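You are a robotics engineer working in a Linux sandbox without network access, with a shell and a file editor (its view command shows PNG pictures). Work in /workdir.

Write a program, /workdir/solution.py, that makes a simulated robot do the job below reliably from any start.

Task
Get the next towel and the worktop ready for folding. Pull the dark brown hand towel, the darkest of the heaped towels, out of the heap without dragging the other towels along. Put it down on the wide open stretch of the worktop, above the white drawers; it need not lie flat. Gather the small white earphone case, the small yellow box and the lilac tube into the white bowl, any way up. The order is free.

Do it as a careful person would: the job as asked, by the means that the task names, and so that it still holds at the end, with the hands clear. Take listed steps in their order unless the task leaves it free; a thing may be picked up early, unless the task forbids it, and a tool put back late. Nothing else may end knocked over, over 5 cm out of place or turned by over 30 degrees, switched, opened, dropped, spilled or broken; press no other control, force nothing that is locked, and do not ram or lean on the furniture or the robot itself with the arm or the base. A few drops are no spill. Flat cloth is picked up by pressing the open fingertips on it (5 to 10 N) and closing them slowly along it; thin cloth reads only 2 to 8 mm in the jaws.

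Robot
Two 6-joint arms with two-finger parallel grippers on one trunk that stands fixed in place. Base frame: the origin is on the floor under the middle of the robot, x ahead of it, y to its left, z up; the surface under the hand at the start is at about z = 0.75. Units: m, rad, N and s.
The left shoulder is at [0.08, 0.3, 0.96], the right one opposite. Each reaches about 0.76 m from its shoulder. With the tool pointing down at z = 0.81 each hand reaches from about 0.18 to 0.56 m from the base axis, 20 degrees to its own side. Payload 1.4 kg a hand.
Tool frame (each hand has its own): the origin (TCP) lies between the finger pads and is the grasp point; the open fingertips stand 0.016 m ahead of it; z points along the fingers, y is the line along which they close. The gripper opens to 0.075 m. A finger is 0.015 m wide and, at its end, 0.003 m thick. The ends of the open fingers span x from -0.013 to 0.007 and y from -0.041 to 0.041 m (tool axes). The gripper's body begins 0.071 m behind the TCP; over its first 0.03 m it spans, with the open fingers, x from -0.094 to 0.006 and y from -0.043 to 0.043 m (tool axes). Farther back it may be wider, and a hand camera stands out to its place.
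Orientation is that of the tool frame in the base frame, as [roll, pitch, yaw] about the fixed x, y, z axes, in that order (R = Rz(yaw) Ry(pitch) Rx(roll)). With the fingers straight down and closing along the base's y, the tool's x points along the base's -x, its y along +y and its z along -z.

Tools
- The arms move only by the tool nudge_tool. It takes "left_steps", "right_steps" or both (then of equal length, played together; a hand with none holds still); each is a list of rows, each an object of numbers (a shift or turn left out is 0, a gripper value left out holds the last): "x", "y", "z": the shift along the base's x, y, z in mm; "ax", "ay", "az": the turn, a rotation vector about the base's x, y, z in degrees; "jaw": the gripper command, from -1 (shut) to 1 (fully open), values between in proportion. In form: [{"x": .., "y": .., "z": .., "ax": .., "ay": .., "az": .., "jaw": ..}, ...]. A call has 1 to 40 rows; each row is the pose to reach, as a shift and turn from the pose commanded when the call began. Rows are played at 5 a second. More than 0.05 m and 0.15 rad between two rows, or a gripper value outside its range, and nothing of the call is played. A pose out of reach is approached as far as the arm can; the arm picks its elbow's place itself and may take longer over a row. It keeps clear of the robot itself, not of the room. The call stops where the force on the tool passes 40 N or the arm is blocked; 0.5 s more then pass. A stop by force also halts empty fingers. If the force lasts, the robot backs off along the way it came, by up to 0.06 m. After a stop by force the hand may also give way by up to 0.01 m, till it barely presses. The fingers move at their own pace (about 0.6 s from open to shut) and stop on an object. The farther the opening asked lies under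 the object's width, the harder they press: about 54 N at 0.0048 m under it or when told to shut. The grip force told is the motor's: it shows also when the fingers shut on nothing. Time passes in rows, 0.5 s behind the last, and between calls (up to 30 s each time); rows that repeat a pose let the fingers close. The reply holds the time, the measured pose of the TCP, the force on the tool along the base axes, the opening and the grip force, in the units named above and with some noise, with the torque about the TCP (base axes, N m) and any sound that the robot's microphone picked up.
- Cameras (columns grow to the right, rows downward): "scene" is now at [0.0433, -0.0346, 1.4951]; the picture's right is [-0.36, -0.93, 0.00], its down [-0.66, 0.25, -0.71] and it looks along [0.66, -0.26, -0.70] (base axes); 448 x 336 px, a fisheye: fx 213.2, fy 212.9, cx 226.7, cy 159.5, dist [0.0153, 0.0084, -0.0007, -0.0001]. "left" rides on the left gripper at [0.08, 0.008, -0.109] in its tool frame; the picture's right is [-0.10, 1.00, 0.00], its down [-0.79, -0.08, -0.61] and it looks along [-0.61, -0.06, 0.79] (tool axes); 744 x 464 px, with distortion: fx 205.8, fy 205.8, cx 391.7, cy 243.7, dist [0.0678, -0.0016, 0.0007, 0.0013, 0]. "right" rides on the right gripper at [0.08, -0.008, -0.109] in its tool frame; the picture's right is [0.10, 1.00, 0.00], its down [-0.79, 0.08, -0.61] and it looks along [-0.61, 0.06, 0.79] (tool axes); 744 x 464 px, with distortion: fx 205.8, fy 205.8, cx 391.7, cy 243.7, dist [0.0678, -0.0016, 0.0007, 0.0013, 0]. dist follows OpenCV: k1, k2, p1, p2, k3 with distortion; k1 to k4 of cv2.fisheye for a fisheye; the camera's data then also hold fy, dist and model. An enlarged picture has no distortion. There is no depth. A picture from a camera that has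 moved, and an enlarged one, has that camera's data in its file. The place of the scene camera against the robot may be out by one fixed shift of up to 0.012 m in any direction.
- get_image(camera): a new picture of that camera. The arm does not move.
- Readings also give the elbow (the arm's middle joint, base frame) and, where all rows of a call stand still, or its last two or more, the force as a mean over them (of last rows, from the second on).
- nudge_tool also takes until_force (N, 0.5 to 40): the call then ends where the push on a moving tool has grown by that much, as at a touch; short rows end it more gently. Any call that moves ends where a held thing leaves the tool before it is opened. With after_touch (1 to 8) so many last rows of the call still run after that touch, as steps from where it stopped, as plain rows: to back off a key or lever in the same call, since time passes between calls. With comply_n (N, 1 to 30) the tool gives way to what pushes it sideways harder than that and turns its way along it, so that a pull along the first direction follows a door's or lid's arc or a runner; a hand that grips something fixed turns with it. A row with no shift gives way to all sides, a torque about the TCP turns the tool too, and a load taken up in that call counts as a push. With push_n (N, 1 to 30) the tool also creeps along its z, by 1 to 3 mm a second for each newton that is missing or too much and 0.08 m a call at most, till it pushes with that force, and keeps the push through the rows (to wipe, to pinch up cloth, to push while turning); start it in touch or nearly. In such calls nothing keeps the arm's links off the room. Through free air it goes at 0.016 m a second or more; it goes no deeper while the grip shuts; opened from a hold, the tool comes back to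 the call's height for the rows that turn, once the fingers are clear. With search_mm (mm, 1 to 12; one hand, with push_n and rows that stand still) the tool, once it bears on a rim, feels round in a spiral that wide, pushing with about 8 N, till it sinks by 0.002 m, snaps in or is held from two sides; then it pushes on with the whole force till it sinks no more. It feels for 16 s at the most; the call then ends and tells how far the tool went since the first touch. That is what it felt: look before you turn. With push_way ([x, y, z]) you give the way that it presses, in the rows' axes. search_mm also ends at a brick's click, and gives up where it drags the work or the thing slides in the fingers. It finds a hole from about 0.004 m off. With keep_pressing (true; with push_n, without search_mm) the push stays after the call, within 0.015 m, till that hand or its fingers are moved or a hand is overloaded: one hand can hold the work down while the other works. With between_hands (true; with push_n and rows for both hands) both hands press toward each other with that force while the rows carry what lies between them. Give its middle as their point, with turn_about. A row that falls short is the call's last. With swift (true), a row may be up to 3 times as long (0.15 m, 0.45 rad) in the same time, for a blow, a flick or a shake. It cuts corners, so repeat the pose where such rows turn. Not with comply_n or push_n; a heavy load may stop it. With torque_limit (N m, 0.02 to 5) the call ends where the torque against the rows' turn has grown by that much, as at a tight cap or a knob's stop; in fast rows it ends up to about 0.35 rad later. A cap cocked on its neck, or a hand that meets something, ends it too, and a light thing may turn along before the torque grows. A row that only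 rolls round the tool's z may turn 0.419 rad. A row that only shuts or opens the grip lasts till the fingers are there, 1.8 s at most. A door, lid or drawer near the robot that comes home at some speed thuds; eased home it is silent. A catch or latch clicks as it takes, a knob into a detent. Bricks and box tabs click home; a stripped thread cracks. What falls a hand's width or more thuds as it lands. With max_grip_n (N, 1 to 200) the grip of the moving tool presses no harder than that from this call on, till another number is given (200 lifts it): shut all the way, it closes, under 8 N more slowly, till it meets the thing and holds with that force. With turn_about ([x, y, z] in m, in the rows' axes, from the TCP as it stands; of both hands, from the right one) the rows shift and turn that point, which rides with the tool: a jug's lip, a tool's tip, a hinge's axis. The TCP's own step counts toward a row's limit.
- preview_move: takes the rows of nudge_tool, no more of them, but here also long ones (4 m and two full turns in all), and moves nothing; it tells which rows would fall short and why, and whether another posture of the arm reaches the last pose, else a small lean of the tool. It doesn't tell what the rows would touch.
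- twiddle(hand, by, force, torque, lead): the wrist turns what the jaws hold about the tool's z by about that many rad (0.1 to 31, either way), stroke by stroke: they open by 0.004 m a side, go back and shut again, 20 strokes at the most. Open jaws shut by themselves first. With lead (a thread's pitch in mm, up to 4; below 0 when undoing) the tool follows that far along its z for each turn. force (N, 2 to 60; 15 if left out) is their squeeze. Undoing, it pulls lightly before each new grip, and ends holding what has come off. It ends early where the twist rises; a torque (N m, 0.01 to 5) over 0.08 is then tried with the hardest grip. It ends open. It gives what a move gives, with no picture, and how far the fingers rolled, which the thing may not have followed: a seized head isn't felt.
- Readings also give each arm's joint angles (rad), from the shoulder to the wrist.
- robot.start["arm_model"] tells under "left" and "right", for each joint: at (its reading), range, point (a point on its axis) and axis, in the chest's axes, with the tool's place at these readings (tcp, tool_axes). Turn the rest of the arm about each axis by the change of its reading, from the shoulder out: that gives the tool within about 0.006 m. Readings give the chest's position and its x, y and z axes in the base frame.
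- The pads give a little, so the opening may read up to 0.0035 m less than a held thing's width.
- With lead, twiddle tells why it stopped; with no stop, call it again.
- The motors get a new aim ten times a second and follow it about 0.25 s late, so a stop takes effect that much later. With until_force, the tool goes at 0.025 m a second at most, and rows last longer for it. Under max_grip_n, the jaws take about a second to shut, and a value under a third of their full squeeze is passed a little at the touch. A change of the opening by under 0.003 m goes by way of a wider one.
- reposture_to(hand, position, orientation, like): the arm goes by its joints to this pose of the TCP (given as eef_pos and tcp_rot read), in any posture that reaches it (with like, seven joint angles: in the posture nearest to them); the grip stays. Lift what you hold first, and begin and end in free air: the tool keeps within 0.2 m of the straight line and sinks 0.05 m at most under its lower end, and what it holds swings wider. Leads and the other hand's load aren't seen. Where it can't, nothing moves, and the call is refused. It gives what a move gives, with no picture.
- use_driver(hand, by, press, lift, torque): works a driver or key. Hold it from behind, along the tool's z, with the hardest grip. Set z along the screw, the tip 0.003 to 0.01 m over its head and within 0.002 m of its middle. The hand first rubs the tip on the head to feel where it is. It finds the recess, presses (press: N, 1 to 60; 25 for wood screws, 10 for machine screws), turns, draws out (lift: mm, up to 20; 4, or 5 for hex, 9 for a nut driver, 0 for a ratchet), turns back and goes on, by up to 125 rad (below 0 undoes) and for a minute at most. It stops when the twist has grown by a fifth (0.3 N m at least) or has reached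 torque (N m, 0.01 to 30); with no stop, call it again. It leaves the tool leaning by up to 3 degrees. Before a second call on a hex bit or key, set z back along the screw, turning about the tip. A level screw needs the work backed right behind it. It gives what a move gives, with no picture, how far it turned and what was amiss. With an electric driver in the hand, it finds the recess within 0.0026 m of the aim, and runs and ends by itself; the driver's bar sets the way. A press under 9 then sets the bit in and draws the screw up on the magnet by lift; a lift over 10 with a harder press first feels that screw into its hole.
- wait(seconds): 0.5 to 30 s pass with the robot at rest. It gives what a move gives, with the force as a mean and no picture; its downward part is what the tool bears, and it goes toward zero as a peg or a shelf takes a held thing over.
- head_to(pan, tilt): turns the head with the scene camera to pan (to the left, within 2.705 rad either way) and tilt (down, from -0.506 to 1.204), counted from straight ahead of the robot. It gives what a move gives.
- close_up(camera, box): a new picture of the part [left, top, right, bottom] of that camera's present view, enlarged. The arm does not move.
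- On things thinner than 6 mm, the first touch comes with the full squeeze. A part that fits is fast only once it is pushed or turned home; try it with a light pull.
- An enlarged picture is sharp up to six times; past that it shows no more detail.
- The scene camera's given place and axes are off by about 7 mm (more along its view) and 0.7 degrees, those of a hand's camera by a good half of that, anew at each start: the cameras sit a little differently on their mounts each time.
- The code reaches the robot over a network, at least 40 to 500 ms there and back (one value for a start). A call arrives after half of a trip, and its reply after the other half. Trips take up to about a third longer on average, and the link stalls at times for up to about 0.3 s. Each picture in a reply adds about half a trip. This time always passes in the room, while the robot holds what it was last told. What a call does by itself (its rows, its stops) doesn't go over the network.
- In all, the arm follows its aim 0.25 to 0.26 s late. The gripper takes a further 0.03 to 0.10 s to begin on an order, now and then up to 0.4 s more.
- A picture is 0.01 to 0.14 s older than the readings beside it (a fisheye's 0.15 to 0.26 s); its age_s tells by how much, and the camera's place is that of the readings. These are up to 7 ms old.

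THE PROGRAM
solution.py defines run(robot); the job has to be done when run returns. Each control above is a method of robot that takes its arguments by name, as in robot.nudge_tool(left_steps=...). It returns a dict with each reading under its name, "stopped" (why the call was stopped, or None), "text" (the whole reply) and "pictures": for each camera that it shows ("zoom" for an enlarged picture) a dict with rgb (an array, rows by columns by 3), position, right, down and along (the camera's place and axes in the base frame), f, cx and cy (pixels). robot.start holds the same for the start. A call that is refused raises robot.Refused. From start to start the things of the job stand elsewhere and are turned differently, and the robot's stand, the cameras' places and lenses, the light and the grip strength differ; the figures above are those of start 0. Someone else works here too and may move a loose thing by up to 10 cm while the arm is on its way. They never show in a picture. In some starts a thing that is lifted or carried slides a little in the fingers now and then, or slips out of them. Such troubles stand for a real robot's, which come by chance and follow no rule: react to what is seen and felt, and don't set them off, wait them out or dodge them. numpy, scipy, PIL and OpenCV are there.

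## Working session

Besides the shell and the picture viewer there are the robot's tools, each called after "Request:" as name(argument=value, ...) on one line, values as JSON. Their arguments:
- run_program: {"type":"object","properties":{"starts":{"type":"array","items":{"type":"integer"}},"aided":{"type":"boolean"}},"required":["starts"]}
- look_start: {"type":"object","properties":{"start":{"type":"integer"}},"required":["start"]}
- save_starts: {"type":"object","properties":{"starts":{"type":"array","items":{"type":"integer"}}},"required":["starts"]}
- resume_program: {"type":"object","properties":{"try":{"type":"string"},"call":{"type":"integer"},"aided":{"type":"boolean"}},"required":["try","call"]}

Start 0 reads:
time_s: 0.0
left_eef_pos: [0.3057, 0.2983, 1.0097]
left_tcp_rot: [-3.136, 0.003, 3.133]
left_ft_force: [-0.3, -1.0, -0.7]
left_ft_torque: [-0.01, 0.0, -0.03]
left_width: 0.075
left_finger_force: 0.1
left_joint angles: [0.005, 0.07, 0.0, 1.635, 1.435, 1.566, -0.005]
left_elbow: [0.098, 0.3002, 1.223]
right_eef_pos: [0.3078, -0.3505, 1.0095]
right_tcp_rot: [3.136, 0.002, -3.133]
right_ft_force: [-0.3, -0.4, 0.8]
right_ft_torque: [0.05, -0.01, -0.03]
right_width: 0.075
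right_finger_force: 0.0
right_joint angles: [-0.173, 0.094, 0.0, 1.607, 1.438, 1.566, -0.182]
right_elbow: [0.104, -0.3081, 1.223]
chest position: [-0.0001, 0.0, 0.96]
chest axes: [[1.0, 0.0002, 0.0], [-0.0002, 1.0, 0.0], [0.0, 0.0, 1.0]]
head pan, tilt: [-0.37, 0.782]
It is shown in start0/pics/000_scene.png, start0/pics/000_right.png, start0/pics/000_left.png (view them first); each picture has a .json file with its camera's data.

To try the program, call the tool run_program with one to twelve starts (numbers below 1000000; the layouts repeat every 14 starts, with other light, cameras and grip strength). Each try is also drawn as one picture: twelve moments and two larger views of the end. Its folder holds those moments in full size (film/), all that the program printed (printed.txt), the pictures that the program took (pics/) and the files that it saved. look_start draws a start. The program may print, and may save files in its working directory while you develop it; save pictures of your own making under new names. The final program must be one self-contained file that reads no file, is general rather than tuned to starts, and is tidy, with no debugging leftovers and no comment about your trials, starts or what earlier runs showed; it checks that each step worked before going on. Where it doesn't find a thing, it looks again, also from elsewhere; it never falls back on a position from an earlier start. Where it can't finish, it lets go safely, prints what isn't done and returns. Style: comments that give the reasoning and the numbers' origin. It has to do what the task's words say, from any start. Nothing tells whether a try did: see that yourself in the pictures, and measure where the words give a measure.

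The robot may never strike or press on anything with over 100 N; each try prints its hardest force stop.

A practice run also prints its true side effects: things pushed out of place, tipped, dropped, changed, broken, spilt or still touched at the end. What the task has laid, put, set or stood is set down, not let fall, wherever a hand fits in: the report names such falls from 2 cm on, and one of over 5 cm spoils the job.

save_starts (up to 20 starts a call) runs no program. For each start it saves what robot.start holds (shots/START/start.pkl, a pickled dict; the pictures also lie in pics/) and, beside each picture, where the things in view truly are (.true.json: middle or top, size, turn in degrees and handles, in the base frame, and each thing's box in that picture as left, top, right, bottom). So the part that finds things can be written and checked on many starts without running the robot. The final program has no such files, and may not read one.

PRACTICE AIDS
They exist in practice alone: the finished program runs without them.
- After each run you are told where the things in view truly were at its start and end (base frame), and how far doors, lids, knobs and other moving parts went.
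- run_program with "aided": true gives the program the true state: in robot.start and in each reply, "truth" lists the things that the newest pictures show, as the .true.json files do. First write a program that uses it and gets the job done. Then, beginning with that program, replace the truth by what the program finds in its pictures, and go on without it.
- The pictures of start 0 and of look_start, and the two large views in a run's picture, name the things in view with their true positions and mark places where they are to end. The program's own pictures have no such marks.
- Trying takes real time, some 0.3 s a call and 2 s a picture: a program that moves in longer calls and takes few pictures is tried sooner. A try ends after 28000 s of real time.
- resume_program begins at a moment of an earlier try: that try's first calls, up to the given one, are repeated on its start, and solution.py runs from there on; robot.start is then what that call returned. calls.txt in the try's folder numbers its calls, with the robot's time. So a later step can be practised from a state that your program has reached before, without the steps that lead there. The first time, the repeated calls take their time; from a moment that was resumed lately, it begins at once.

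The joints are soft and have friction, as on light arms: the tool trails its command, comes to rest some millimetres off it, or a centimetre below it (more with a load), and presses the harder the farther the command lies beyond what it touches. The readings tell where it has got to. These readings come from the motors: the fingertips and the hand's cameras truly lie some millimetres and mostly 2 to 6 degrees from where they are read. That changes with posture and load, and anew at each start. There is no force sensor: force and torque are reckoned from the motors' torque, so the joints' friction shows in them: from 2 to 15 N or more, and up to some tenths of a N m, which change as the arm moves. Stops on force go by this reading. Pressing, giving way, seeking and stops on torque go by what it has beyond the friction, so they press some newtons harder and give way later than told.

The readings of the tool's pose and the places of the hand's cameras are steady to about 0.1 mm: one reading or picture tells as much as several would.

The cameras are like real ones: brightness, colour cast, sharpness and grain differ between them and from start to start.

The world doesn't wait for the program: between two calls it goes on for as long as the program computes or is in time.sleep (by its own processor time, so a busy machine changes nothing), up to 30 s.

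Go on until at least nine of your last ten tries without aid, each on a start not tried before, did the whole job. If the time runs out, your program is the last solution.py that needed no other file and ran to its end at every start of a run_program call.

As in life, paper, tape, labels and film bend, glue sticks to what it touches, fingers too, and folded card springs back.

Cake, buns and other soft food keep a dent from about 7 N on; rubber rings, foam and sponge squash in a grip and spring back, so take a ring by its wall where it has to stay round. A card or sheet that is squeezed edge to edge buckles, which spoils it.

```bash
cd /workdir; ls -laR . | head -50; cat start0/pics/*.json; nproc; free -g; python3 -c "import sys,cv2,numpy,scipy;print(sys.version,cv2.__version__,numpy.__version__,scipy.__version__)"; pip list 2>/dev/null
```

```text
.:
total 16
drwxr-xr-x  4 agent agent 4096 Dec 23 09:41 .
drwxr-xr-x 22 root  root  4096 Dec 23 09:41 ..
drwxr-xr-x  2 agent agent 4096 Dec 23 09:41 pics
drwxr-xr-x  3 agent agent 4096 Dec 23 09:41 start0

./pics:
total 8
drwxr-xr-x 2 agent agent 4096 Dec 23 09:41 .
drwxr-xr-x 4 agent agent 4096 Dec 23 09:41 ..

./start0:
total 12
drwxr-xr-x 3 agent agent 4096 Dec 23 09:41 .
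drwxr-xr-x 4 agent agent 4096 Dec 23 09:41 ..
drwxr-xr-x 2 agent agent 4096 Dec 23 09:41 pics

./start0/pics:
total 1064
drwxr-xr-x 2 agent agent   4096 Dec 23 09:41 .
drwxr-xr-x 3 agent agent   4096 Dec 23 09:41 ..
-rw-r--r-- 1 agent agent    278 Jan  1  1970 000_left.json
-rw-r--r-- 1 agent agent 376699 Jan  1  1970 000_left.png
-rw-r--r-- 1 agent agent    276 Jan  1  1970 000_right.json
-rw-r--r-- 1 agent agent 447719 Jan  1  1970 000_right.png
-rw-r--r-- 1 agent agent    277 Jan  1  1970 000_scene.json
-rw-r--r-- 1 agent agent 238934 Jan  1  1970 000_scene.png
{"position": [0.2257, 0.3076, 1.1188], "right": [0.1062, 0.9943, -0.0032], "down": [0.7847, -0.0818, 0.6145], "along": [0.6108, -0.0678, -0.7889], "f": 205.8, "cx": 391.7, "cy": 243.7, "fy": 205.8, "dist": [0.0678, -0.0016, 0.0007, 0.0013, 0], "model": "radial", "age_s": 0.123}{"position": [0.228, -0.3593, 1.1186], "right": [-0.1061, 0.9943, 0.0063], "down": [0.7851, 0.0799, 0.6142], "along": [0.6101, 0.0701, -0.7891], "f": 205.8, "cx": 391.7, "cy": 243.7, "fy": 205.8, "dist": [0.0678, -0.0016, 0.0007, 0.0013, 0], "model": "radial", "age_s": 0.116}{"position": [0.0433, -0.0346, 1.4951], "right": [-0.3611, -0.9325, 0.0], "down": [-0.6573, 0.2545, -0.7093], "along": [0.6614, -0.2561, -0.7049], "f": 213.2, "cx": 226.7, "cy": 159.5, "fy": 212.9, "dist": [0.0153, 0.0084, -0.0007, -0.0001], "model": "fisheye", "age_s": 0.213}2
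               total        used        free      shared  buff/cache   available
Mem:               3           0           3           0           0           3
Swap:              0           0           0
3.13.15 (main, Aug  5 2026, 12:25:43) [GCC 15.3.0] 4.12.0 2.3.5 1.16.1
```

View /workdir/start0/pics/000_scene.png

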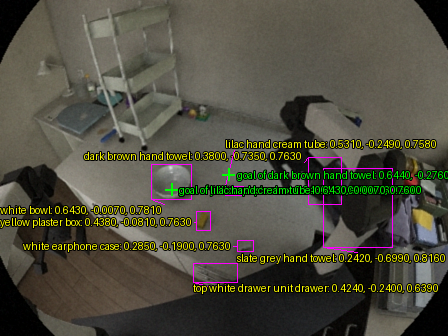

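View /workdir/start0/pics/000_right.png

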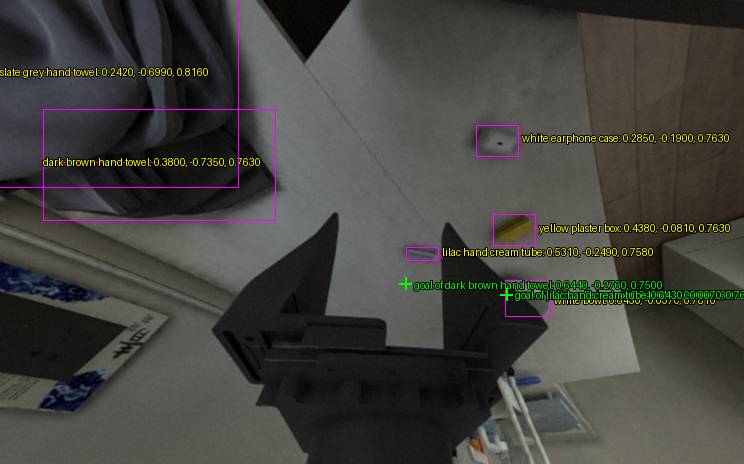

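View /workdir/start0/pics/000_left.png

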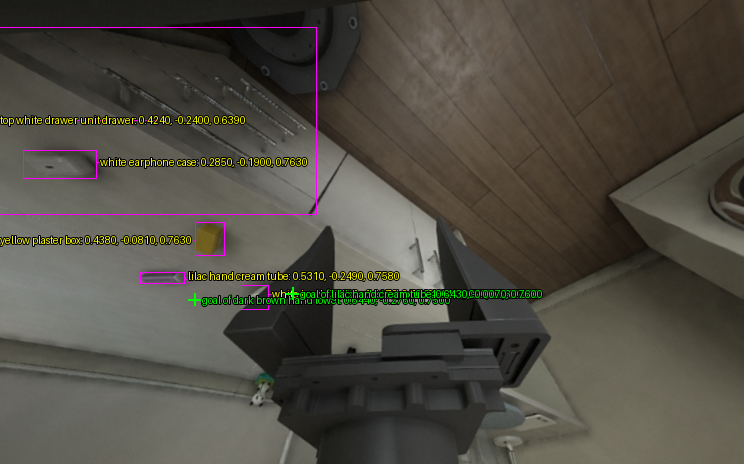

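Request:
save_starts(starts=[0,1,2,3,4,5,6,7,8,9,10,11,12,13])

```text
shots/0: start.pkl, pics/000_scene.true.json, pics/000_right.true.json, pics/000_left.true.json
shots/1: start.pkl, pics/000_scene.true.json, pics/000_right.true.json, pics/000_left.true.json
shots/2: start.pkl, pics/000_scene.true.json, pics/000_right.true.json, pics/000_left.true.json
shots/3: start.pkl, pics/000_scene.true.json, pics/000_right.true.json, pics/000_left.true.json
shots/4: start.pkl, pics/000_scene.true.json, pics/000_right.true.json, pics/000_left.true.json
shots/5: start.pkl, pics/000_scene.true.json, pics/000_right.true.json, pics/000_left.true.json
shots/6: start.pkl, pics/000_scene.true.json, pics/000_right.true.json, pics/000_left.true.json
shots/7: start.pkl, pics/000_scene.true.json, pics/000_right.true.json, pics/000_left.true.json
shots/8: start.pkl, pics/000_scene.true.json, pics/000_right.true.json, pics/000_left.true.json
shots/9: start.pkl, pics/000_scene.true.json, pics/000_right.true.json, pics/000_left.true.json
shots/10: start.pkl, pics/000_scene.true.json, pics/000_right.true.json, pics/000_left.true.json
shots/11: start.pkl, pics/000_scene.true.json, pics/000_right.true.json, pics/000_left.true.json
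shots/12: start.pkl, pics/000_scene.true.json, pics/000_right.true.json, pics/000_left.true.json
shots/13: start.pkl, pics/000_scene.true.json, pics/000_right.true.json, pics/000_left.true.json
```

```bash
cd /workdir; ls shots/0 shots/0/pics; cat shots/0/pics/*.true.json; python3 -c "
import pickle
d=pickle.load(open('shots/0/start.pkl','rb'))
for k,v in d.items():
    if k=='pictures':
        for c,p in v.items(): print(c,{a:(b if a!='rgb' else b.shape) for a,b in p.items()})
    else: print(k,repr(v))
"
```

```text
shots/0:
pics
start.pkl

shots/0/pics:
000_left.json
000_left.png
000_left.true.json
000_right.json
000_right.png
000_right.true.json
000_scene.json
000_scene.png
000_scene.true.json
{"time_s": 0.0, "things": [{"name": "dark brown hand towel", "centre": [0.38, -0.735, 0.763], "corners": [[0.492, -0.883, 0.779], [0.398, -0.547, 0.766], [0.214, -0.615, 0.754], [0.312, -0.89, 0.759]], "top_z": 0.789, "own_corners": [[0.344, -0.887, 0.753], [0.214, -0.615, 0.754], [0.214, -0.685, 0.754], [0.312, -0.89, 0.759]], "lies_open": 0.27}, {"name": "folding top", "top": [0.644, -0.276, 0.75], "size": [0.76, 0.66], "yaw": -135.0}, {"name": "white earphone case", "centre": [0.285, -0.19, 0.763], "size": [0.052, 0.031, 0.027], "yaw": -94.0, "tilt": 0, "foot_top_z": [0.75, 0.777], "box": [23, 150, 96, 178]}, {"name": "white bowl", "centre": [0.643, -0.007, 0.781], "size": [0.17, 0.166, 0.061], "yaw": -120.0, "tilt": 0, "foot_top_z": [0.75, 0.811], "box": [241, 285, 268, 309]}, {"name": "yellow plaster box", "centre": [0.438, -0.081, 0.763], "size": [0.028, 0.06, 0.026], "yaw": 50.0, "tilt": 0, "foot_top_z": [0.75, 0.776], "box": [195, 222, 224, 255]}, {"name": "lilac hand cream tube", "centre": [0.531, -0.249, 0.758], "size": [0.021, 0.075, 0.016], "yaw": 174.0, "tilt":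 0, "foot_top_z": [0.75, 0.766], "box": [140, 272, 184, 283]}, {"name": "slate grey hand towel", "centre": [0.242, -0.699, 0.816], "corners": [[0.264, -0.922, 0.753], [0.406, -0.804, 0.84], [0.122, -0.541, 0.735], [0.053, -0.783, 0.821]], "top_z": 0.888, "own_corners": [[0.383, -0.777, 0.837], [0.122, -0.541, 0.735], [0.052, -0.669, 0.819], [0.264, -0.922, 0.753]], "lies_open": 0.26}, {"name": "top white drawer unit drawer", "centre": [0.424, -0.24, 0.639], "handles": [[0.249, -0.065, 0.654]], "moves": "slides", "axis": [-0.71, 0.71, 0.0], "now": 0.0, "shut_open": [0.0, 0.475], "box": [-8, 27, 316, 214]}]}{"time_s": 0.0, "things": [{"name": "dark brown hand towel", "centre": [0.38, -0.735, 0.763], "corners": [[0.492, -0.883, 0.779], [0.398, -0.547, 0.766], [0.214, -0.615, 0.754], [0.312, -0.89, 0.759]], "top_z": 0.789, "own_corners": [[0.344, -0.887, 0.753], [0.214, -0.615, 0.754], [0.214, -0.685, 0.754], [0.312, -0.89, 0.759]], "lies_open": 0.27, "box": [43, 109, 275, 220]}, {"name": "folding top", "top": [0.644, -0.276, 0.75], "size": [0.76, 0.66], "yaw": -135.0}, {"name": "white earphone case", "centre": [0.285, -0.19, 0.763], "size": [0.052, 0.031, 0.027], "yaw": -94.0, "tilt": 0, "foot_top_z": [0.75, 0.777], "box": [476, 125, 518, 156]}, {"name": "white bowl", "centre": [0.643, -0.007, 0.781], "size": [0.17, 0.166, 0.061], "yaw": -120.0, "tilt": 0, "foot_top_z": [0.75, 0.811], "box": [505, 280, 550, 316]}, {"name": "yellow plaster box", "centre": [0.438, -0.081, 0.763], "size": [0.028, 0.06, 0.026], "yaw": 50.0, "tilt": 0, "foot_top_z": [0.75, 0.776], "box": [493, 214, 535, 245]}, {"name": "lilac hand cream tube", "centre": [0.531, -0.249, 0.758], "size": [0.021, 0.075, 0.016], "yaw": 174.0, "tilt": 0, "foot_top_z": [0.75, 0.766], "box": [406, 247, 438, 260]}, {"name":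 "slate grey hand towel", "centre": [0.242, -0.699, 0.816], "corners": [[0.264, -0.922, 0.753], [0.406, -0.804, 0.84], [0.122, -0.541, 0.735], [0.053, -0.783, 0.821]], "top_z": 0.888, "own_corners": [[0.383, -0.777, 0.837], [0.122, -0.541, 0.735], [0.052, -0.669, 0.819], [0.264, -0.922, 0.753]], "lies_open": 0.26, "box": [-67, -41, 238, 187]}, {"name": "top white drawer unit drawer", "centre": [0.424, -0.24, 0.639], "handles": [[0.249, -0.065, 0.654]], "moves": "slides", "axis": [-0.71, 0.71, 0.0], "now": 0.0, "shut_open": [0.0, 0.475]}]}{"time_s": 0.0, "things": [{"name": "dark brown hand towel", "centre": [0.38, -0.735, 0.763], "corners": [[0.492, -0.883, 0.779], [0.398, -0.547, 0.766], [0.214, -0.615, 0.754], [0.312, -0.89, 0.759]], "top_z": 0.789, "own_corners": [[0.344, -0.887, 0.753], [0.214, -0.615, 0.754], [0.214, -0.685, 0.754], [0.312, -0.89, 0.759]], "lies_open": 0.27, "box": [308, 157, 341, 204]}, {"name": "folding top", "top": [0.644, -0.276, 0.75], "size": [0.76, 0.66], "yaw": -135.0}, {"name": "white earphone case", "centre": [0.285, -0.19, 0.763], "size": [0.052, 0.031, 0.027], "yaw": -94.0, "tilt": 0, "foot_top_z": [0.75, 0.777], "box": [237, 240, 253, 251]}, {"name": "white bowl", "centre": [0.643, -0.007, 0.781], "size": [0.17, 0.166, 0.061], "yaw": -120.0, "tilt": 0, "foot_top_z": [0.75, 0.811], "box": [151, 164, 191, 199]}, {"name": "yellow plaster box", "centre": [0.438, -0.081, 0.763], "size": [0.028, 0.06, 0.026], "yaw": 50.0, "tilt": 0, "foot_top_z": [0.75, 0.776], "box": [196, 211, 210, 230]}, {"name": "lilac hand cream tube", "centre": [0.531, -0.249, 0.758], "size": [0.021, 0.075, 0.016], "yaw": 174.0, "tilt": 0, "foot_top_z": [0.75, 0.766], "box": [225, 186, 243, 195]}, {"name": "slate grey hand towel", "centre": [0.242, -0.699, 0.816], "corners":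 [[0.264, -0.922, 0.753], [0.406, -0.804, 0.84], [0.122, -0.541, 0.735], [0.053, -0.783, 0.821]], "top_z": 0.888, "own_corners": [[0.383, -0.777, 0.837], [0.122, -0.541, 0.735], [0.052, -0.669, 0.819], [0.264, -0.922, 0.753]], "lies_open": 0.26, "box": [323, 168, 392, 247]}, {"name": "top white drawer unit drawer", "centre": [0.424, -0.24, 0.639], "handles": [[0.249, -0.065, 0.654]], "moves": "slides", "axis": [-0.71, 0.71, 0.0], "now": 0.0, "shut_open": [0.0, 0.475], "box": [193, 263, 237, 282]}]}stopped None
text 'time_s: 0.0\nleft_eef_pos: [0.3057, 0.2983, 1.0097]\nleft_tcp_rot: [-3.136, 0.003, 3.133]\nleft_ft_force: [-0.3, -1.0, -0.7]\nleft_ft_torque: [-0.01, 0.0, -0.03]\nleft_width: 0.075\nleft_finger_force: 0.1\nleft_joint angles: [0.005, 0.07, 0.0, 1.635, 1.435, 1.566, -0.005]\nleft_elbow: [0.098, 0.3002, 1.223]\nright_eef_pos: [0.3078, -0.3505, 1.0095]\nright_tcp_rot: [3.136, 0.002, -3.133]\nright_ft_force: [-0.3, -0.4, 0.8]\nright_ft_torque: [0.05, -0.01, -0.03]\nright_width: 0.075\nright_finger_force: 0.0\nright_joint angles: [-0.173, 0.094, 0.0, 1.607, 1.438, 1.566, -0.182]\nright_elbow: [0.104, -0.3081, 1.223]\nchest position: [-0.0001, 0.0, 0.96]\nchest axes: [[1.0, 0.0002, 0.0], [-0.0002, 1.0, 0.0], [0.0, 0.0, 1.0]]\nhead pan, tilt: [-0.37, 0.782]'
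time_s 0.0
left_eef_pos [0.3057, 0.2983, 1.0097]
left_tcp_rot [-3.136, 0.003, 3.133]
left_ft_force [-0.3, -1.0, -0.7]
left_ft_torque [-0.01, 0.0, -0.03]
left_width 0.075
left_finger_force 0.1
left_joint angles [0.005, 0.07, 0.0, 1.635, 1.435, 1.566, -0.005]
left_elbow [0.098, 0.3002, 1.223]
right_eef_pos [0.3078, -0.3505, 1.0095]
right_tcp_rot [3.136, 0.002, -3.133]
right_ft_force [-0.3, -0.4, 0.8]
right_ft_torque [0.05, -0.01, -0.03]
right_width 0.075
right_finger_force 0.0
right_joint angles [-0.173, 0.094, 0.0, 1.607, 1.438, 1.566, -0.182]
right_elbow [0.104, -0.3081, 1.223]
chest position [-0.0001, 0.0, 0.96]
chest axes [[1.0, 0.0002, 0.0], [-0.0002, 1.0, 0.0], [0.0, 0.0, 1.0]]
head pan, tilt [-0.37, 0.782]
scene {'position': array([ 0.0433, -0.0346,  1.4951]), 'right': array([-0.3611, -0.9325,  0.    ]), 'down': array([-0.6573,  0.2545, -0.7093]), 'along': array([ 0.6614, -0.2561, -0.7049]), 'f': 213.2, 'cx': 226.7, 'cy': 159.5, 'fy': 212.9, 'dist': array([ 0.0153,  0.0084, -0.0007, -0.0001]), 'model': 'fisheye', 'age_s': 0.213, 'rgb': (336, 448, 3)}
right {'position': array([ 0.228 , -0.3593,  1.1186]), 'right': array([-0.1061,  0.9943,  0.0063]), 'down': array([0.7851, 0.0799, 0.6142]), 'along': array([ 0.6101,  0.0701, -0.7891]), 'f': 205.8, 'cx': 391.7, 'cy': 243.7, 'fy': 205.8, 'dist': array([ 0.0678, -0.0016,  0.0007,  0.0013,  0.    ]), 'model': 'radial', 'age_s': 0.116, 'rgb': (464, 744, 3)}
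left {'position': array([0.2257, 0.3076, 1.1188]), 'right': array([ 0.1062,  0.9943, -0.0032]), 'down': array([ 0.7847, -0.0818,  0.6145]), 'along': array([ 0.6108, -0.0678, -0.7889]), 'f': 205.8, 'cx': 391.7, 'cy': 243.7, 'fy': 205.8, 'dist': array([ 0.0678, -0.0016,  0.0007,  0.0013,  0.    ]), 'model': 'radial', 'age_s': 0.123, 'rgb': (464, 744, 3)}
arm_model {'left': {'at': [0.00436, 0.06964, 0.0, 1.6352, 1.43379, 1.56573, -0.00471], 'range': [[-2.58309, 3.01942], [-1.53589, 2.05949], [0.0, 0.0], [0.03491, 3.05433], [-1.53589, 1.53589], [0.03491, 3.10669], [-2.05949, 2.05949]], 'point': [[0.06, 0.3, -0.0409], [0.08, 0.2999, 0.0], [0.08, 0.2999, 0.0], [0.0984, 0.2998, 0.2634], [0.3492, 0.2987, 0.2901], [0.3889, 0.2985, 0.2162], [0.3495, 0.2985, 0.1808]], 'axis': [[0.0, 0.0, -1.0], [0.0044, 1.0, 0.0], [0.0, 0.0, 0.0], [0.0044, 1.0, 0.0], [0.0044, 1.0, 0.0], [1.0, -0.0044, 0.0028], [-0.0028, 0.0051, 1.0]], 'slides': [False, False, False, False, False, False, False], 'tcp': [0.3059, 0.2983, 0.0496], 'tool_axes': [[-1.0, 0.0091, -0.0029], [0.0091, 0.9999, -0.0051], [0.0028, -0.0051, -1.0]]}, 'right': {'at': [-0.17314, 0.09495, 0.0, 1.60815, 1.43728, 1.56556, -0.18117], 'range': [[-2.58309, 3.01942], [-1.53589, 2.05949], [0.0, 0.0], [0.03491, 3.05433], [-1.53589, 1.53589], [0.03491, 3.10669], [-2.05949, 2.05949]], 'point': [[0.06, -0.3, -0.0409], [0.0797, -0.3034, 0.0], [0.0797, -0.3034, 0.0], [0.1044, -0.3077, 0.2628], [0.3514, -0.3509, 0.2899], [0.3904, -0.3578, 0.216], [0.3515, -0.3508, 0.1806]], 'axis': [[0.0, 0.0, 1.0], [0.1722, 0.9851, 0.0], [0.0, 0.0, 0.0], [0.1722, 0.9851, 0.0], [0.1722, 0.9851, 0.0], [-0.9851, 0.1722, -0.0011], [0.002, 0.005, -1.0]], 'slides': [False, False, False, False, False, False, False], 'tcp': [0.3078, -0.3505, 0.0496], 'tool_axes': [[-1.0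, -0.008, -0.002], [-0.008, 1.0, 0.005], [0.002, 0.005, -1.0]]}}
```

```bash
cd /workdir; mkdir -p dev view; cat > dev/tab.py <<'E'
import json,sys,pickle,glob
for s in sorted(int(p.split('/')[1]) for p in glob.glob('shots/*')):
    T={}
    for c in ['scene','right','left']:
        for t in json.load(open(f'shots/{s}/pics/000_{c}.true.json'))['things']: T[t['name']]=t
    d=pickle.load(open(f'shots/{s}/start.pkl','rb'))
    print('==',s,d['left_eef_pos'],d['right_eef_pos'],d['head pan, tilt'],d['chest position'],d['pictures']['scene']['position'])
    for n,t in T.items():
        print('   ',n,{k:v for k,v in t.items() if k in('centre','top','size','yaw','tilt','corners','top_z','lies_open')})
E
python3 dev/tab.py
cat > dev/mont.py <<'E'
import cv2,sys,numpy as np
def mont(files,out,cols,scale=1,gamma=1.0,labels=None):
    ims=[]
    for i,f in enumerate(files):
        im=cv2.imread(f) if isinstance(f,str) else f
        im=(255*(im/255.)**gamma).astype(np.uint8)
        im=cv2.resize(im,None,fx=scale,fy=scale,interpolation=cv2.INTER_CUBIC if scale>1 else cv2.INTER_AREA)
        cv2.putText(im,str(labels[i] if labels else i),(4,16),0,0.55,(0,255,255),1)
        ims.append(im)
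    H=max(i.shape[0] for i in ims);W=max(i.shape[1] for i in ims)
    ims=[np.pad(i,((0,H-i.shape[0]),(0,W-i.shape[1]),(0,0))) for i in ims]
    while len(ims)%cols: ims.append(np.zeros_like(ims[0]))
    cv2.imwrite(out,np.vstack([np.hstack(ims[i:i+cols]) for i in range(0,len(ims),cols)]))
E
python3 -c "
import sys;sys.path.insert(0,'dev')
from mont import mont
mont([f'shots/{s}/pics/000_scene.png' for s in range(14)],'view/a.png',4,1,0.7)
mont([f'shots/{s}/pics/000_right.png' for s in range(14)],'view/b.png',3,0.8,0.7)
"
```

```text
== 0 [0.3057, 0.2983, 1.0097] [0.3078, -0.3505, 1.0095] [-0.37, 0.782] [-0.0001, 0.0, 0.96] [ 0.0433 -0.0346  1.4951]
    dark brown hand towel {'centre': [0.38, -0.735, 0.763], 'corners': [[0.492, -0.883, 0.779], [0.398, -0.547, 0.766], [0.214, -0.615, 0.754], [0.312, -0.89, 0.759]], 'top_z': 0.789, 'lies_open': 0.27}
    folding top {'top': [0.644, -0.276, 0.75], 'size': [0.76, 0.66], 'yaw': -135.0}
    white earphone case {'centre': [0.285, -0.19, 0.763], 'size': [0.052, 0.031, 0.027], 'yaw': -94.0, 'tilt': 0}
    white bowl {'centre': [0.643, -0.007, 0.781], 'size': [0.17, 0.166, 0.061], 'yaw': -120.0, 'tilt': 0}
    yellow plaster box {'centre': [0.438, -0.081, 0.763], 'size': [0.028, 0.06, 0.026], 'yaw': 50.0, 'tilt': 0}
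    lilac hand cream tube {'centre': [0.531, -0.249, 0.758], 'size': [0.021, 0.075, 0.016], 'yaw': 174.0, 'tilt': 0}
    slate grey hand towel {'centre': [0.242, -0.699, 0.816], 'corners': [[0.264, -0.922, 0.753], [0.406, -0.804, 0.84], [0.122, -0.541, 0.735], [0.053, -0.783, 0.821]], 'top_z': 0.888, 'lies_open': 0.26}
    top white drawer unit drawer {'centre': [0.424, -0.24, 0.639]}
== 1 [0.3062, 0.3006, 1.0093] [0.2704, -0.287, 1.0094] [-0.705, 0.997] [-0.0001, -0.0, 0.96] [ 0.0155 -0.0524  1.476 ]
    dark brown hand towel {'centre': [0.38, -0.735, 0.763], 'corners': [[0.492, -0.883, 0.779], [0.398, -0.547, 0.766], [0.214, -0.615, 0.754], [0.312, -0.89, 0.759]], 'top_z': 0.789, 'lies_open': 0.27}
    folding top {'top': [0.644, -0.276, 0.75], 'size': [0.76, 0.66], 'yaw': -135.0}
    white earphone case {'centre': [0.38, -0.197, 0.763], 'size': [0.052, 0.031, 0.027], 'yaw': 174.0, 'tilt': 0}
    white bowl {'centre': [0.556, 0.002, 0.781], 'size': [0.17, 0.166, 0.061], 'yaw': -138.0, 'tilt': 0}
    yellow plaster box {'centre': [0.444, -0.16, 0.763], 'size': [0.028, 0.06, 0.026], 'yaw': 71.0, 'tilt': 0}
    lilac hand cream tube {'centre': [0.329, -0.117, 0.758], 'size': [0.021, 0.075, 0.016], 'yaw': 102.0, 'tilt': 0}
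    top white drawer unit drawer {'centre': [0.424, -0.24, 0.639]}
== 2 [0.3026, 0.2979, 1.0104] [0.323, -0.3031, 1.0102] [-0.267, 1.201] [-0.0002, 0.0002, 0.9598] [ 0.015  -0.0166  1.4614]
    dark brown hand towel {'centre': [0.274, -0.77, 0.763], 'corners': [[0.386, -0.918, 0.779], [0.292, -0.583, 0.766], [0.108, -0.651, 0.754], [0.205, -0.925, 0.759]], 'top_z': 0.789, 'lies_open': 0.27}
    folding top {'top': [0.537, -0.311, 0.75], 'size': [0.76, 0.66], 'yaw': -135.0}
    white earphone case {'centre': [0.234, -0.282, 0.763], 'size': [0.052, 0.031, 0.027], 'yaw': -80.0, 'tilt': 0}
    white bowl {'centre': [0.485, 0.067, 0.781], 'size': [0.17, 0.166, 0.061], 'yaw': 85.0, 'tilt': 0}
    yellow plaster box {'centre': [0.353, -0.076, 0.763], 'size': [0.028, 0.06, 0.026], 'yaw': 140.0, 'tilt': 0}
    lilac hand cream tube {'centre': [0.457, -0.178, 0.758], 'size': [0.021, 0.075, 0.016], 'yaw': 129.0, 'tilt': 0}
    top white drawer unit drawer {'centre': [0.318, -0.275, 0.639]}
== 3 [0.3056, 0.3012, 1.0099] [0.3055, -0.3203, 1.0097] [-0.325, 1.201] [0.0001, 0.0001, 0.9601] [ 0.014  -0.0201  1.4614]
    dark brown hand towel {'centre': [0.309, -0.735, 0.763], 'corners': [[0.422, -0.883, 0.779], [0.327, -0.547, 0.766], [0.143, -0.615, 0.754], [0.241, -0.89, 0.759]], 'top_z': 0.789, 'lies_open': 0.27}
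    folding top {'top': [0.573, -0.276, 0.75], 'size': [0.76, 0.66], 'yaw': -135.0}
    white earphone case {'centre': [0.366, -0.054, 0.763], 'size': [0.052, 0.031, 0.027], 'yaw': 166.0, 'tilt': 0}
    white bowl {'centre': [0.508, 0.107, 0.781], 'size': [0.17, 0.166, 0.061], 'yaw': 44.0, 'tilt': 0}
    yellow plaster box {'centre': [0.327, -0.172, 0.763], 'size': [0.028, 0.06, 0.026], 'yaw': 78.0, 'tilt': 0}
    lilac hand cream tube {'centre': [0.487, -0.203, 0.758], 'size': [0.021, 0.075, 0.016], 'yaw': 178.0, 'tilt': 0}
    top white drawer unit drawer {'centre': [0.353, -0.24, 0.639]}
    slate grey hand towel {'centre': [0.172, -0.699, 0.816], 'corners': [[0.194, -0.922, 0.753], [0.335, -0.804, 0.84], [0.051, -0.541, 0.735], [-0.017, -0.783, 0.821]], 'top_z': 0.888, 'lies_open': 0.26}
== 4 [0.2919, 0.1637, 1.0094] [0.2591, -0.0828, 1.0099] [0.251, 0.956] [0.0, -0.0, 0.96] [0.0353 0.0208 1.4794]
    dark brown hand towel {'centre': [0.738, -0.401, 0.763], 'corners': [[0.922, -0.427, 0.779], [0.618, -0.256, 0.766], [0.536, -0.434, 0.754], [0.799, -0.559, 0.759]], 'top_z': 0.789, 'lies_open': 0.27}
    folding top {'top': [0.6, 0.11, 0.75], 'size': [0.76, 0.66], 'yaw': -90.0}
    white earphone case {'centre': [0.369, 0.077, 0.763], 'size': [0.052, 0.031, 0.027], 'yaw': -94.0, 'tilt': 0}
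    white bowl {'centre': [0.34, 0.253, 0.781], 'size': [0.17, 0.166, 0.061], 'yaw': -16.0, 'tilt': 0}
    yellow plaster box {'centre': [0.293, 0.108, 0.763], 'size': [0.028, 0.06, 0.026], 'yaw': 79.0, 'tilt': 0}
    lilac hand cream tube {'centre': [0.466, 0.031, 0.758], 'size': [0.021, 0.075, 0.016], 'yaw': 61.0, 'tilt': 0}
    top white drawer unit drawer {'centre': [0.419, -0.02, 0.639]}
== 5 [0.3034, 0.3005, 1.0086] [0.2879, -0.2714, 1.0101] [-0.609, 0.817] [0.0001, -0.0001, 0.9601] [ 0.0309 -0.0535  1.4918]
    dark brown hand towel {'centre': [0.274, -0.77, 0.763], 'corners': [[0.386, -0.919, 0.779], [0.291, -0.583, 0.766], [0.107, -0.651, 0.754], [0.205, -0.925, 0.759]], 'top_z': 0.789, 'lies_open': 0.27}
    folding top {'top': [0.537, -0.311, 0.75], 'size': [0.76, 0.66], 'yaw': -135.0}
    white earphone case {'centre': [0.247, -0.134, 0.763], 'size': [0.052, 0.031, 0.027], 'yaw': 66.0, 'tilt': 0}
    white bowl {'centre': [0.494, 0.083, 0.781], 'size': [0.17, 0.166, 0.061], 'yaw': -142.0, 'tilt': 0}
    yellow plaster box {'centre': [0.334, -0.095, 0.763], 'size': [0.028, 0.06, 0.026], 'yaw': 169.0, 'tilt': 0}
    lilac hand cream tube {'centre': [0.408, -0.262, 0.758], 'size': [0.021, 0.075, 0.016], 'yaw': -147.0, 'tilt': 0}
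    top white drawer unit drawer {'centre': [0.318, -0.275, 0.639]}
== 6 [0.3066, 0.2978, 1.0095] [0.3098, -0.3471, 1.0096] [-0.243, 1.201] [-0.0002, -0.0, 0.96] [ 0.0153 -0.0152  1.4614]
    dark brown hand towel {'centre': [0.274, -0.77, 0.763], 'corners': [[0.386, -0.919, 0.779], [0.291, -0.583, 0.766], [0.107, -0.651, 0.754], [0.205, -0.925, 0.759]], 'top_z': 0.789, 'lies_open': 0.27}
    folding top {'top': [0.537, -0.311, 0.75], 'size': [0.76, 0.66], 'yaw': -135.0}
    white earphone case {'centre': [0.268, -0.255, 0.763], 'size': [0.052, 0.031, 0.027], 'yaw': 116.0, 'tilt': 0}
    white bowl {'centre': [0.473, 0.094, 0.781], 'size': [0.17, 0.166, 0.061], 'yaw': 142.0, 'tilt': 0}
    yellow plaster box {'centre': [0.351, -0.108, 0.763], 'size': [0.028, 0.06, 0.026], 'yaw': 174.0, 'tilt': 0}
    lilac hand cream tube {'centre': [0.373, -0.229, 0.758], 'size': [0.021, 0.075, 0.016], 'yaw': 76.0, 'tilt': 0}
    top white drawer unit drawer {'centre': [0.318, -0.275, 0.639]}
== 7 [0.3059, 0.3006, 1.0105] [0.3351, -0.2904, 1.0102] [-0.515, 0.939] [0.0001, 0.0, 0.96] [ 0.0282 -0.0421  1.4809]
    dark brown hand towel {'centre': [0.345, -0.77, 0.763], 'corners': [[0.457, -0.918, 0.779], [0.362, -0.583, 0.766], [0.178, -0.651, 0.754], [0.276, -0.925, 0.759]], 'top_z': 0.789, 'lies_open': 0.27}
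    folding top {'top': [0.608, -0.311, 0.75], 'size': [0.76, 0.66], 'yaw': -135.0}
    white earphone case {'centre': [0.344, -0.177, 0.763], 'size': [0.052, 0.031, 0.027], 'yaw': -49.0, 'tilt': 0}
    white bowl {'centre': [0.53, 0.065, 0.781], 'size': [0.17, 0.166, 0.061], 'yaw': -146.0, 'tilt': 0}
    yellow plaster box {'centre': [0.388, -0.05, 0.763], 'size': [0.028, 0.06, 0.026], 'yaw': 98.0, 'tilt': 0}
    lilac hand cream tube {'centre': [0.47, -0.182, 0.758], 'size': [0.021, 0.075, 0.016], 'yaw': -49.0, 'tilt': 0}
    top white drawer unit drawer {'centre': [0.388, -0.275, 0.639]}
== 8 [0.3055, 0.3007, 1.0099] [0.2803, -0.277, 1.0094] [-0.716, 0.66] [0.0001, 0.0, 0.96] [ 0.0312 -0.0671  1.5071]
    dark brown hand towel {'centre': [0.309, -0.735, 0.763], 'corners': [[0.421, -0.883, 0.779], [0.327, -0.547, 0.766], [0.143, -0.615, 0.754], [0.241, -0.89, 0.759]], 'top_z': 0.789, 'lies_open': 0.27}
    folding top {'top': [0.573, -0.276, 0.75], 'size': [0.76, 0.66], 'yaw': -135.0}
    white earphone case {'centre': [0.3, -0.171, 0.763], 'size': [0.052, 0.031, 0.027], 'yaw': 60.0, 'tilt': 0}
    white bowl {'centre': [0.481, 0.03, 0.781], 'size': [0.17, 0.166, 0.061], 'yaw': 47.0, 'tilt': 0}
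    yellow plaster box {'centre': [0.374, -0.064, 0.763], 'size': [0.028, 0.06, 0.026], 'yaw': -139.0, 'tilt': 0}
    lilac hand cream tube {'centre': [0.391, -0.184, 0.758], 'size': [0.021, 0.075, 0.016], 'yaw': -147.0, 'tilt': 0}
    top white drawer unit drawer {'centre': [0.353, -0.24, 0.639]}
== 9 [0.3059, 0.3005, 1.0086] [0.2797, -0.3553, 1.0093] [-0.482, 0.724] [-0.0001, -0.0, 0.9599] [ 0.0419 -0.0459  1.5008]
    dark brown hand towel {'centre': [0.309, -0.735, 0.763], 'corners': [[0.422, -0.883, 0.779], [0.327, -0.547, 0.766], [0.143, -0.615, 0.754], [0.241, -0.89, 0.759]], 'top_z': 0.789, 'lies_open': 0.27}
    folding top {'top': [0.573, -0.276, 0.75], 'size': [0.76, 0.66], 'yaw': -135.0}
    white earphone case {'centre': [0.249, -0.222, 0.763], 'size': [0.052, 0.031, 0.027], 'yaw': -42.0, 'tilt': 0}
    white bowl {'centre': [0.511, 0.038, 0.781], 'size': [0.17, 0.166, 0.061], 'yaw': -175.0, 'tilt': 0}
    yellow plaster box {'centre': [0.361, -0.047, 0.763], 'size': [0.028, 0.06, 0.026], 'yaw': -117.0, 'tilt': 0}
    lilac hand cream tube {'centre': [0.306, -0.156, 0.758], 'size': [0.021, 0.075, 0.016], 'yaw': 167.0, 'tilt': 0}
    top white drawer unit drawer {'centre': [0.353, -0.24, 0.639]}
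    slate grey hand towel {'centre': [0.172, -0.699, 0.816], 'corners': [[0.194, -0.922, 0.753], [0.335, -0.804, 0.84], [0.051, -0.541, 0.735], [-0.017, -0.783, 0.821]], 'top_z': 0.888, 'lies_open': 0.26}
== 10 [0.304, 0.2984, 1.0077] [0.2339, -0.3155, 1.0088] [-0.503, 0.913] [0.0001, -0.0001, 0.9599] [ 0.0303 -0.0421  1.4831]
    dark brown hand towel {'centre': [0.309, -0.806, 0.763], 'corners': [[0.422, -0.954, 0.779], [0.327, -0.618, 0.766], [0.143, -0.686, 0.754], [0.241, -0.961, 0.759]], 'top_z': 0.789, 'lies_open': 0.27}
    folding top {'top': [0.573, -0.346, 0.75], 'size': [0.76, 0.66], 'yaw': -135.0}
    white earphone case {'centre': [0.267, -0.209, 0.763], 'size': [0.052, 0.031, 0.027], 'yaw': -157.0, 'tilt': 0}
    white bowl {'centre': [0.547, -0.043, 0.781], 'size': [0.17, 0.166, 0.061], 'yaw': 47.0, 'tilt': 0}
    yellow plaster box {'centre': [0.391, -0.151, 0.763], 'size': [0.028, 0.06, 0.026], 'yaw': 38.0, 'tilt': 0}
    lilac hand cream tube {'centre': [0.457, -0.22, 0.758], 'size': [0.021, 0.075, 0.016], 'yaw': 23.0, 'tilt': 0}
    top white drawer unit drawer {'centre': [0.353, -0.31, 0.639]}
== 11 [0.3063, 0.3022, 1.0089] [0.2833, -0.3845, 1.0096] [-0.824, 1.108] [0.0, 0.0, 0.96] [ 0.0026 -0.0525  1.4676]
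    dark brown hand towel {'centre': [0.274, -0.77, 0.763], 'corners': [[0.386, -0.919, 0.779], [0.291, -0.583, 0.766], [0.107, -0.651, 0.754], [0.205, -0.925, 0.759]], 'top_z': 0.789, 'lies_open': 0.27}
    folding top {'top': [0.537, -0.311, 0.75], 'size': [0.76, 0.66], 'yaw': -135.0}
    white earphone case {'centre': [0.308, -0.18, 0.763], 'size': [0.052, 0.031, 0.027], 'yaw': 168.0, 'tilt': 0}
    white bowl {'centre': [0.482, -0.004, 0.781], 'size': [0.17, 0.166, 0.061], 'yaw': 39.0, 'tilt': 0}
    yellow plaster box {'centre': [0.319, -0.074, 0.763], 'size': [0.028, 0.06, 0.026], 'yaw': 58.0, 'tilt': 0}
    lilac hand cream tube {'centre': [0.35, -0.255, 0.758], 'size': [0.021, 0.075, 0.016], 'yaw': -140.0, 'tilt': 0}
    top white drawer unit drawer {'centre': [0.318, -0.275, 0.639]}
    slate grey hand towel {'centre': [0.136, -0.734, 0.816], 'corners': [[0.158, -0.957, 0.753], [0.299, -0.839, 0.84], [0.016, -0.576, 0.735], [-0.053, -0.818, 0.821]], 'top_z': 0.888, 'lies_open': 0.26}
== 12 [0.2717, 0.0389, 1.0107] [0.319, -0.2321, 1.0098] [-0.286, 1.201] [-0.0, 0.0001, 0.96] [ 0.0146 -0.0178  1.4614]
    dark brown hand towel {'centre': [0.309, -0.735, 0.763], 'corners': [[0.422, -0.883, 0.779], [0.327, -0.547, 0.766], [0.143, -0.615, 0.754], [0.241, -0.89, 0.759]], 'top_z': 0.789, 'lies_open': 0.27}
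    folding top {'top': [0.573, -0.276, 0.75], 'size': [0.76, 0.66], 'yaw': -135.0}
    white earphone case {'centre': [0.391, -0.107, 0.763], 'size': [0.052, 0.031, 0.027], 'yaw': 41.0, 'tilt': 0}
    white bowl {'centre': [0.52, 0.151, 0.781], 'size': [0.17, 0.166, 0.061], 'yaw': -58.0, 'tilt': 0}
    yellow plaster box {'centre': [0.336, -0.057, 0.763], 'size': [0.028, 0.06, 0.026], 'yaw': 147.0, 'tilt': 0}
    lilac hand cream tube {'centre': [0.508, -0.115, 0.758], 'size': [0.021, 0.075, 0.016], 'yaw': 22.0, 'tilt': 0}
    top white drawer unit drawer {'centre': [0.353, -0.24, 0.639]}
== 13 [0.3056, 0.3002, 1.0097] [0.2846, -0.2724, 1.0095] [-0.717, 0.852] [-0.0, -0.0001, 0.9598] [ 0.0228 -0.0601  1.4887]
    dark brown hand towel {'centre': [0.274, -0.77, 0.763], 'corners': [[0.386, -0.919, 0.779], [0.291, -0.583, 0.766], [0.107, -0.651, 0.754], [0.205, -0.925, 0.759]], 'top_z': 0.789, 'lies_open': 0.27}
    folding top {'top': [0.537, -0.311, 0.75], 'size': [0.76, 0.66], 'yaw': -135.0}
    white earphone case {'centre': [0.319, -0.066, 0.763], 'size': [0.052, 0.031, 0.027], 'yaw': 61.0, 'tilt': 0}
    white bowl {'centre': [0.506, 0.062, 0.781], 'size': [0.17, 0.166, 0.061], 'yaw': 68.0, 'tilt': 0}
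    yellow plaster box {'centre': [0.308, -0.165, 0.763], 'size': [0.028, 0.06, 0.026], 'yaw': 118.0, 'tilt': 0}
    lilac hand cream tube {'centre': [0.442, -0.22, 0.758], 'size': [0.021, 0.075, 0.016], 'yaw': 7.0, 'tilt': 0}
    top white drawer unit drawer {'centre': [0.318, -0.275, 0.639]}
```

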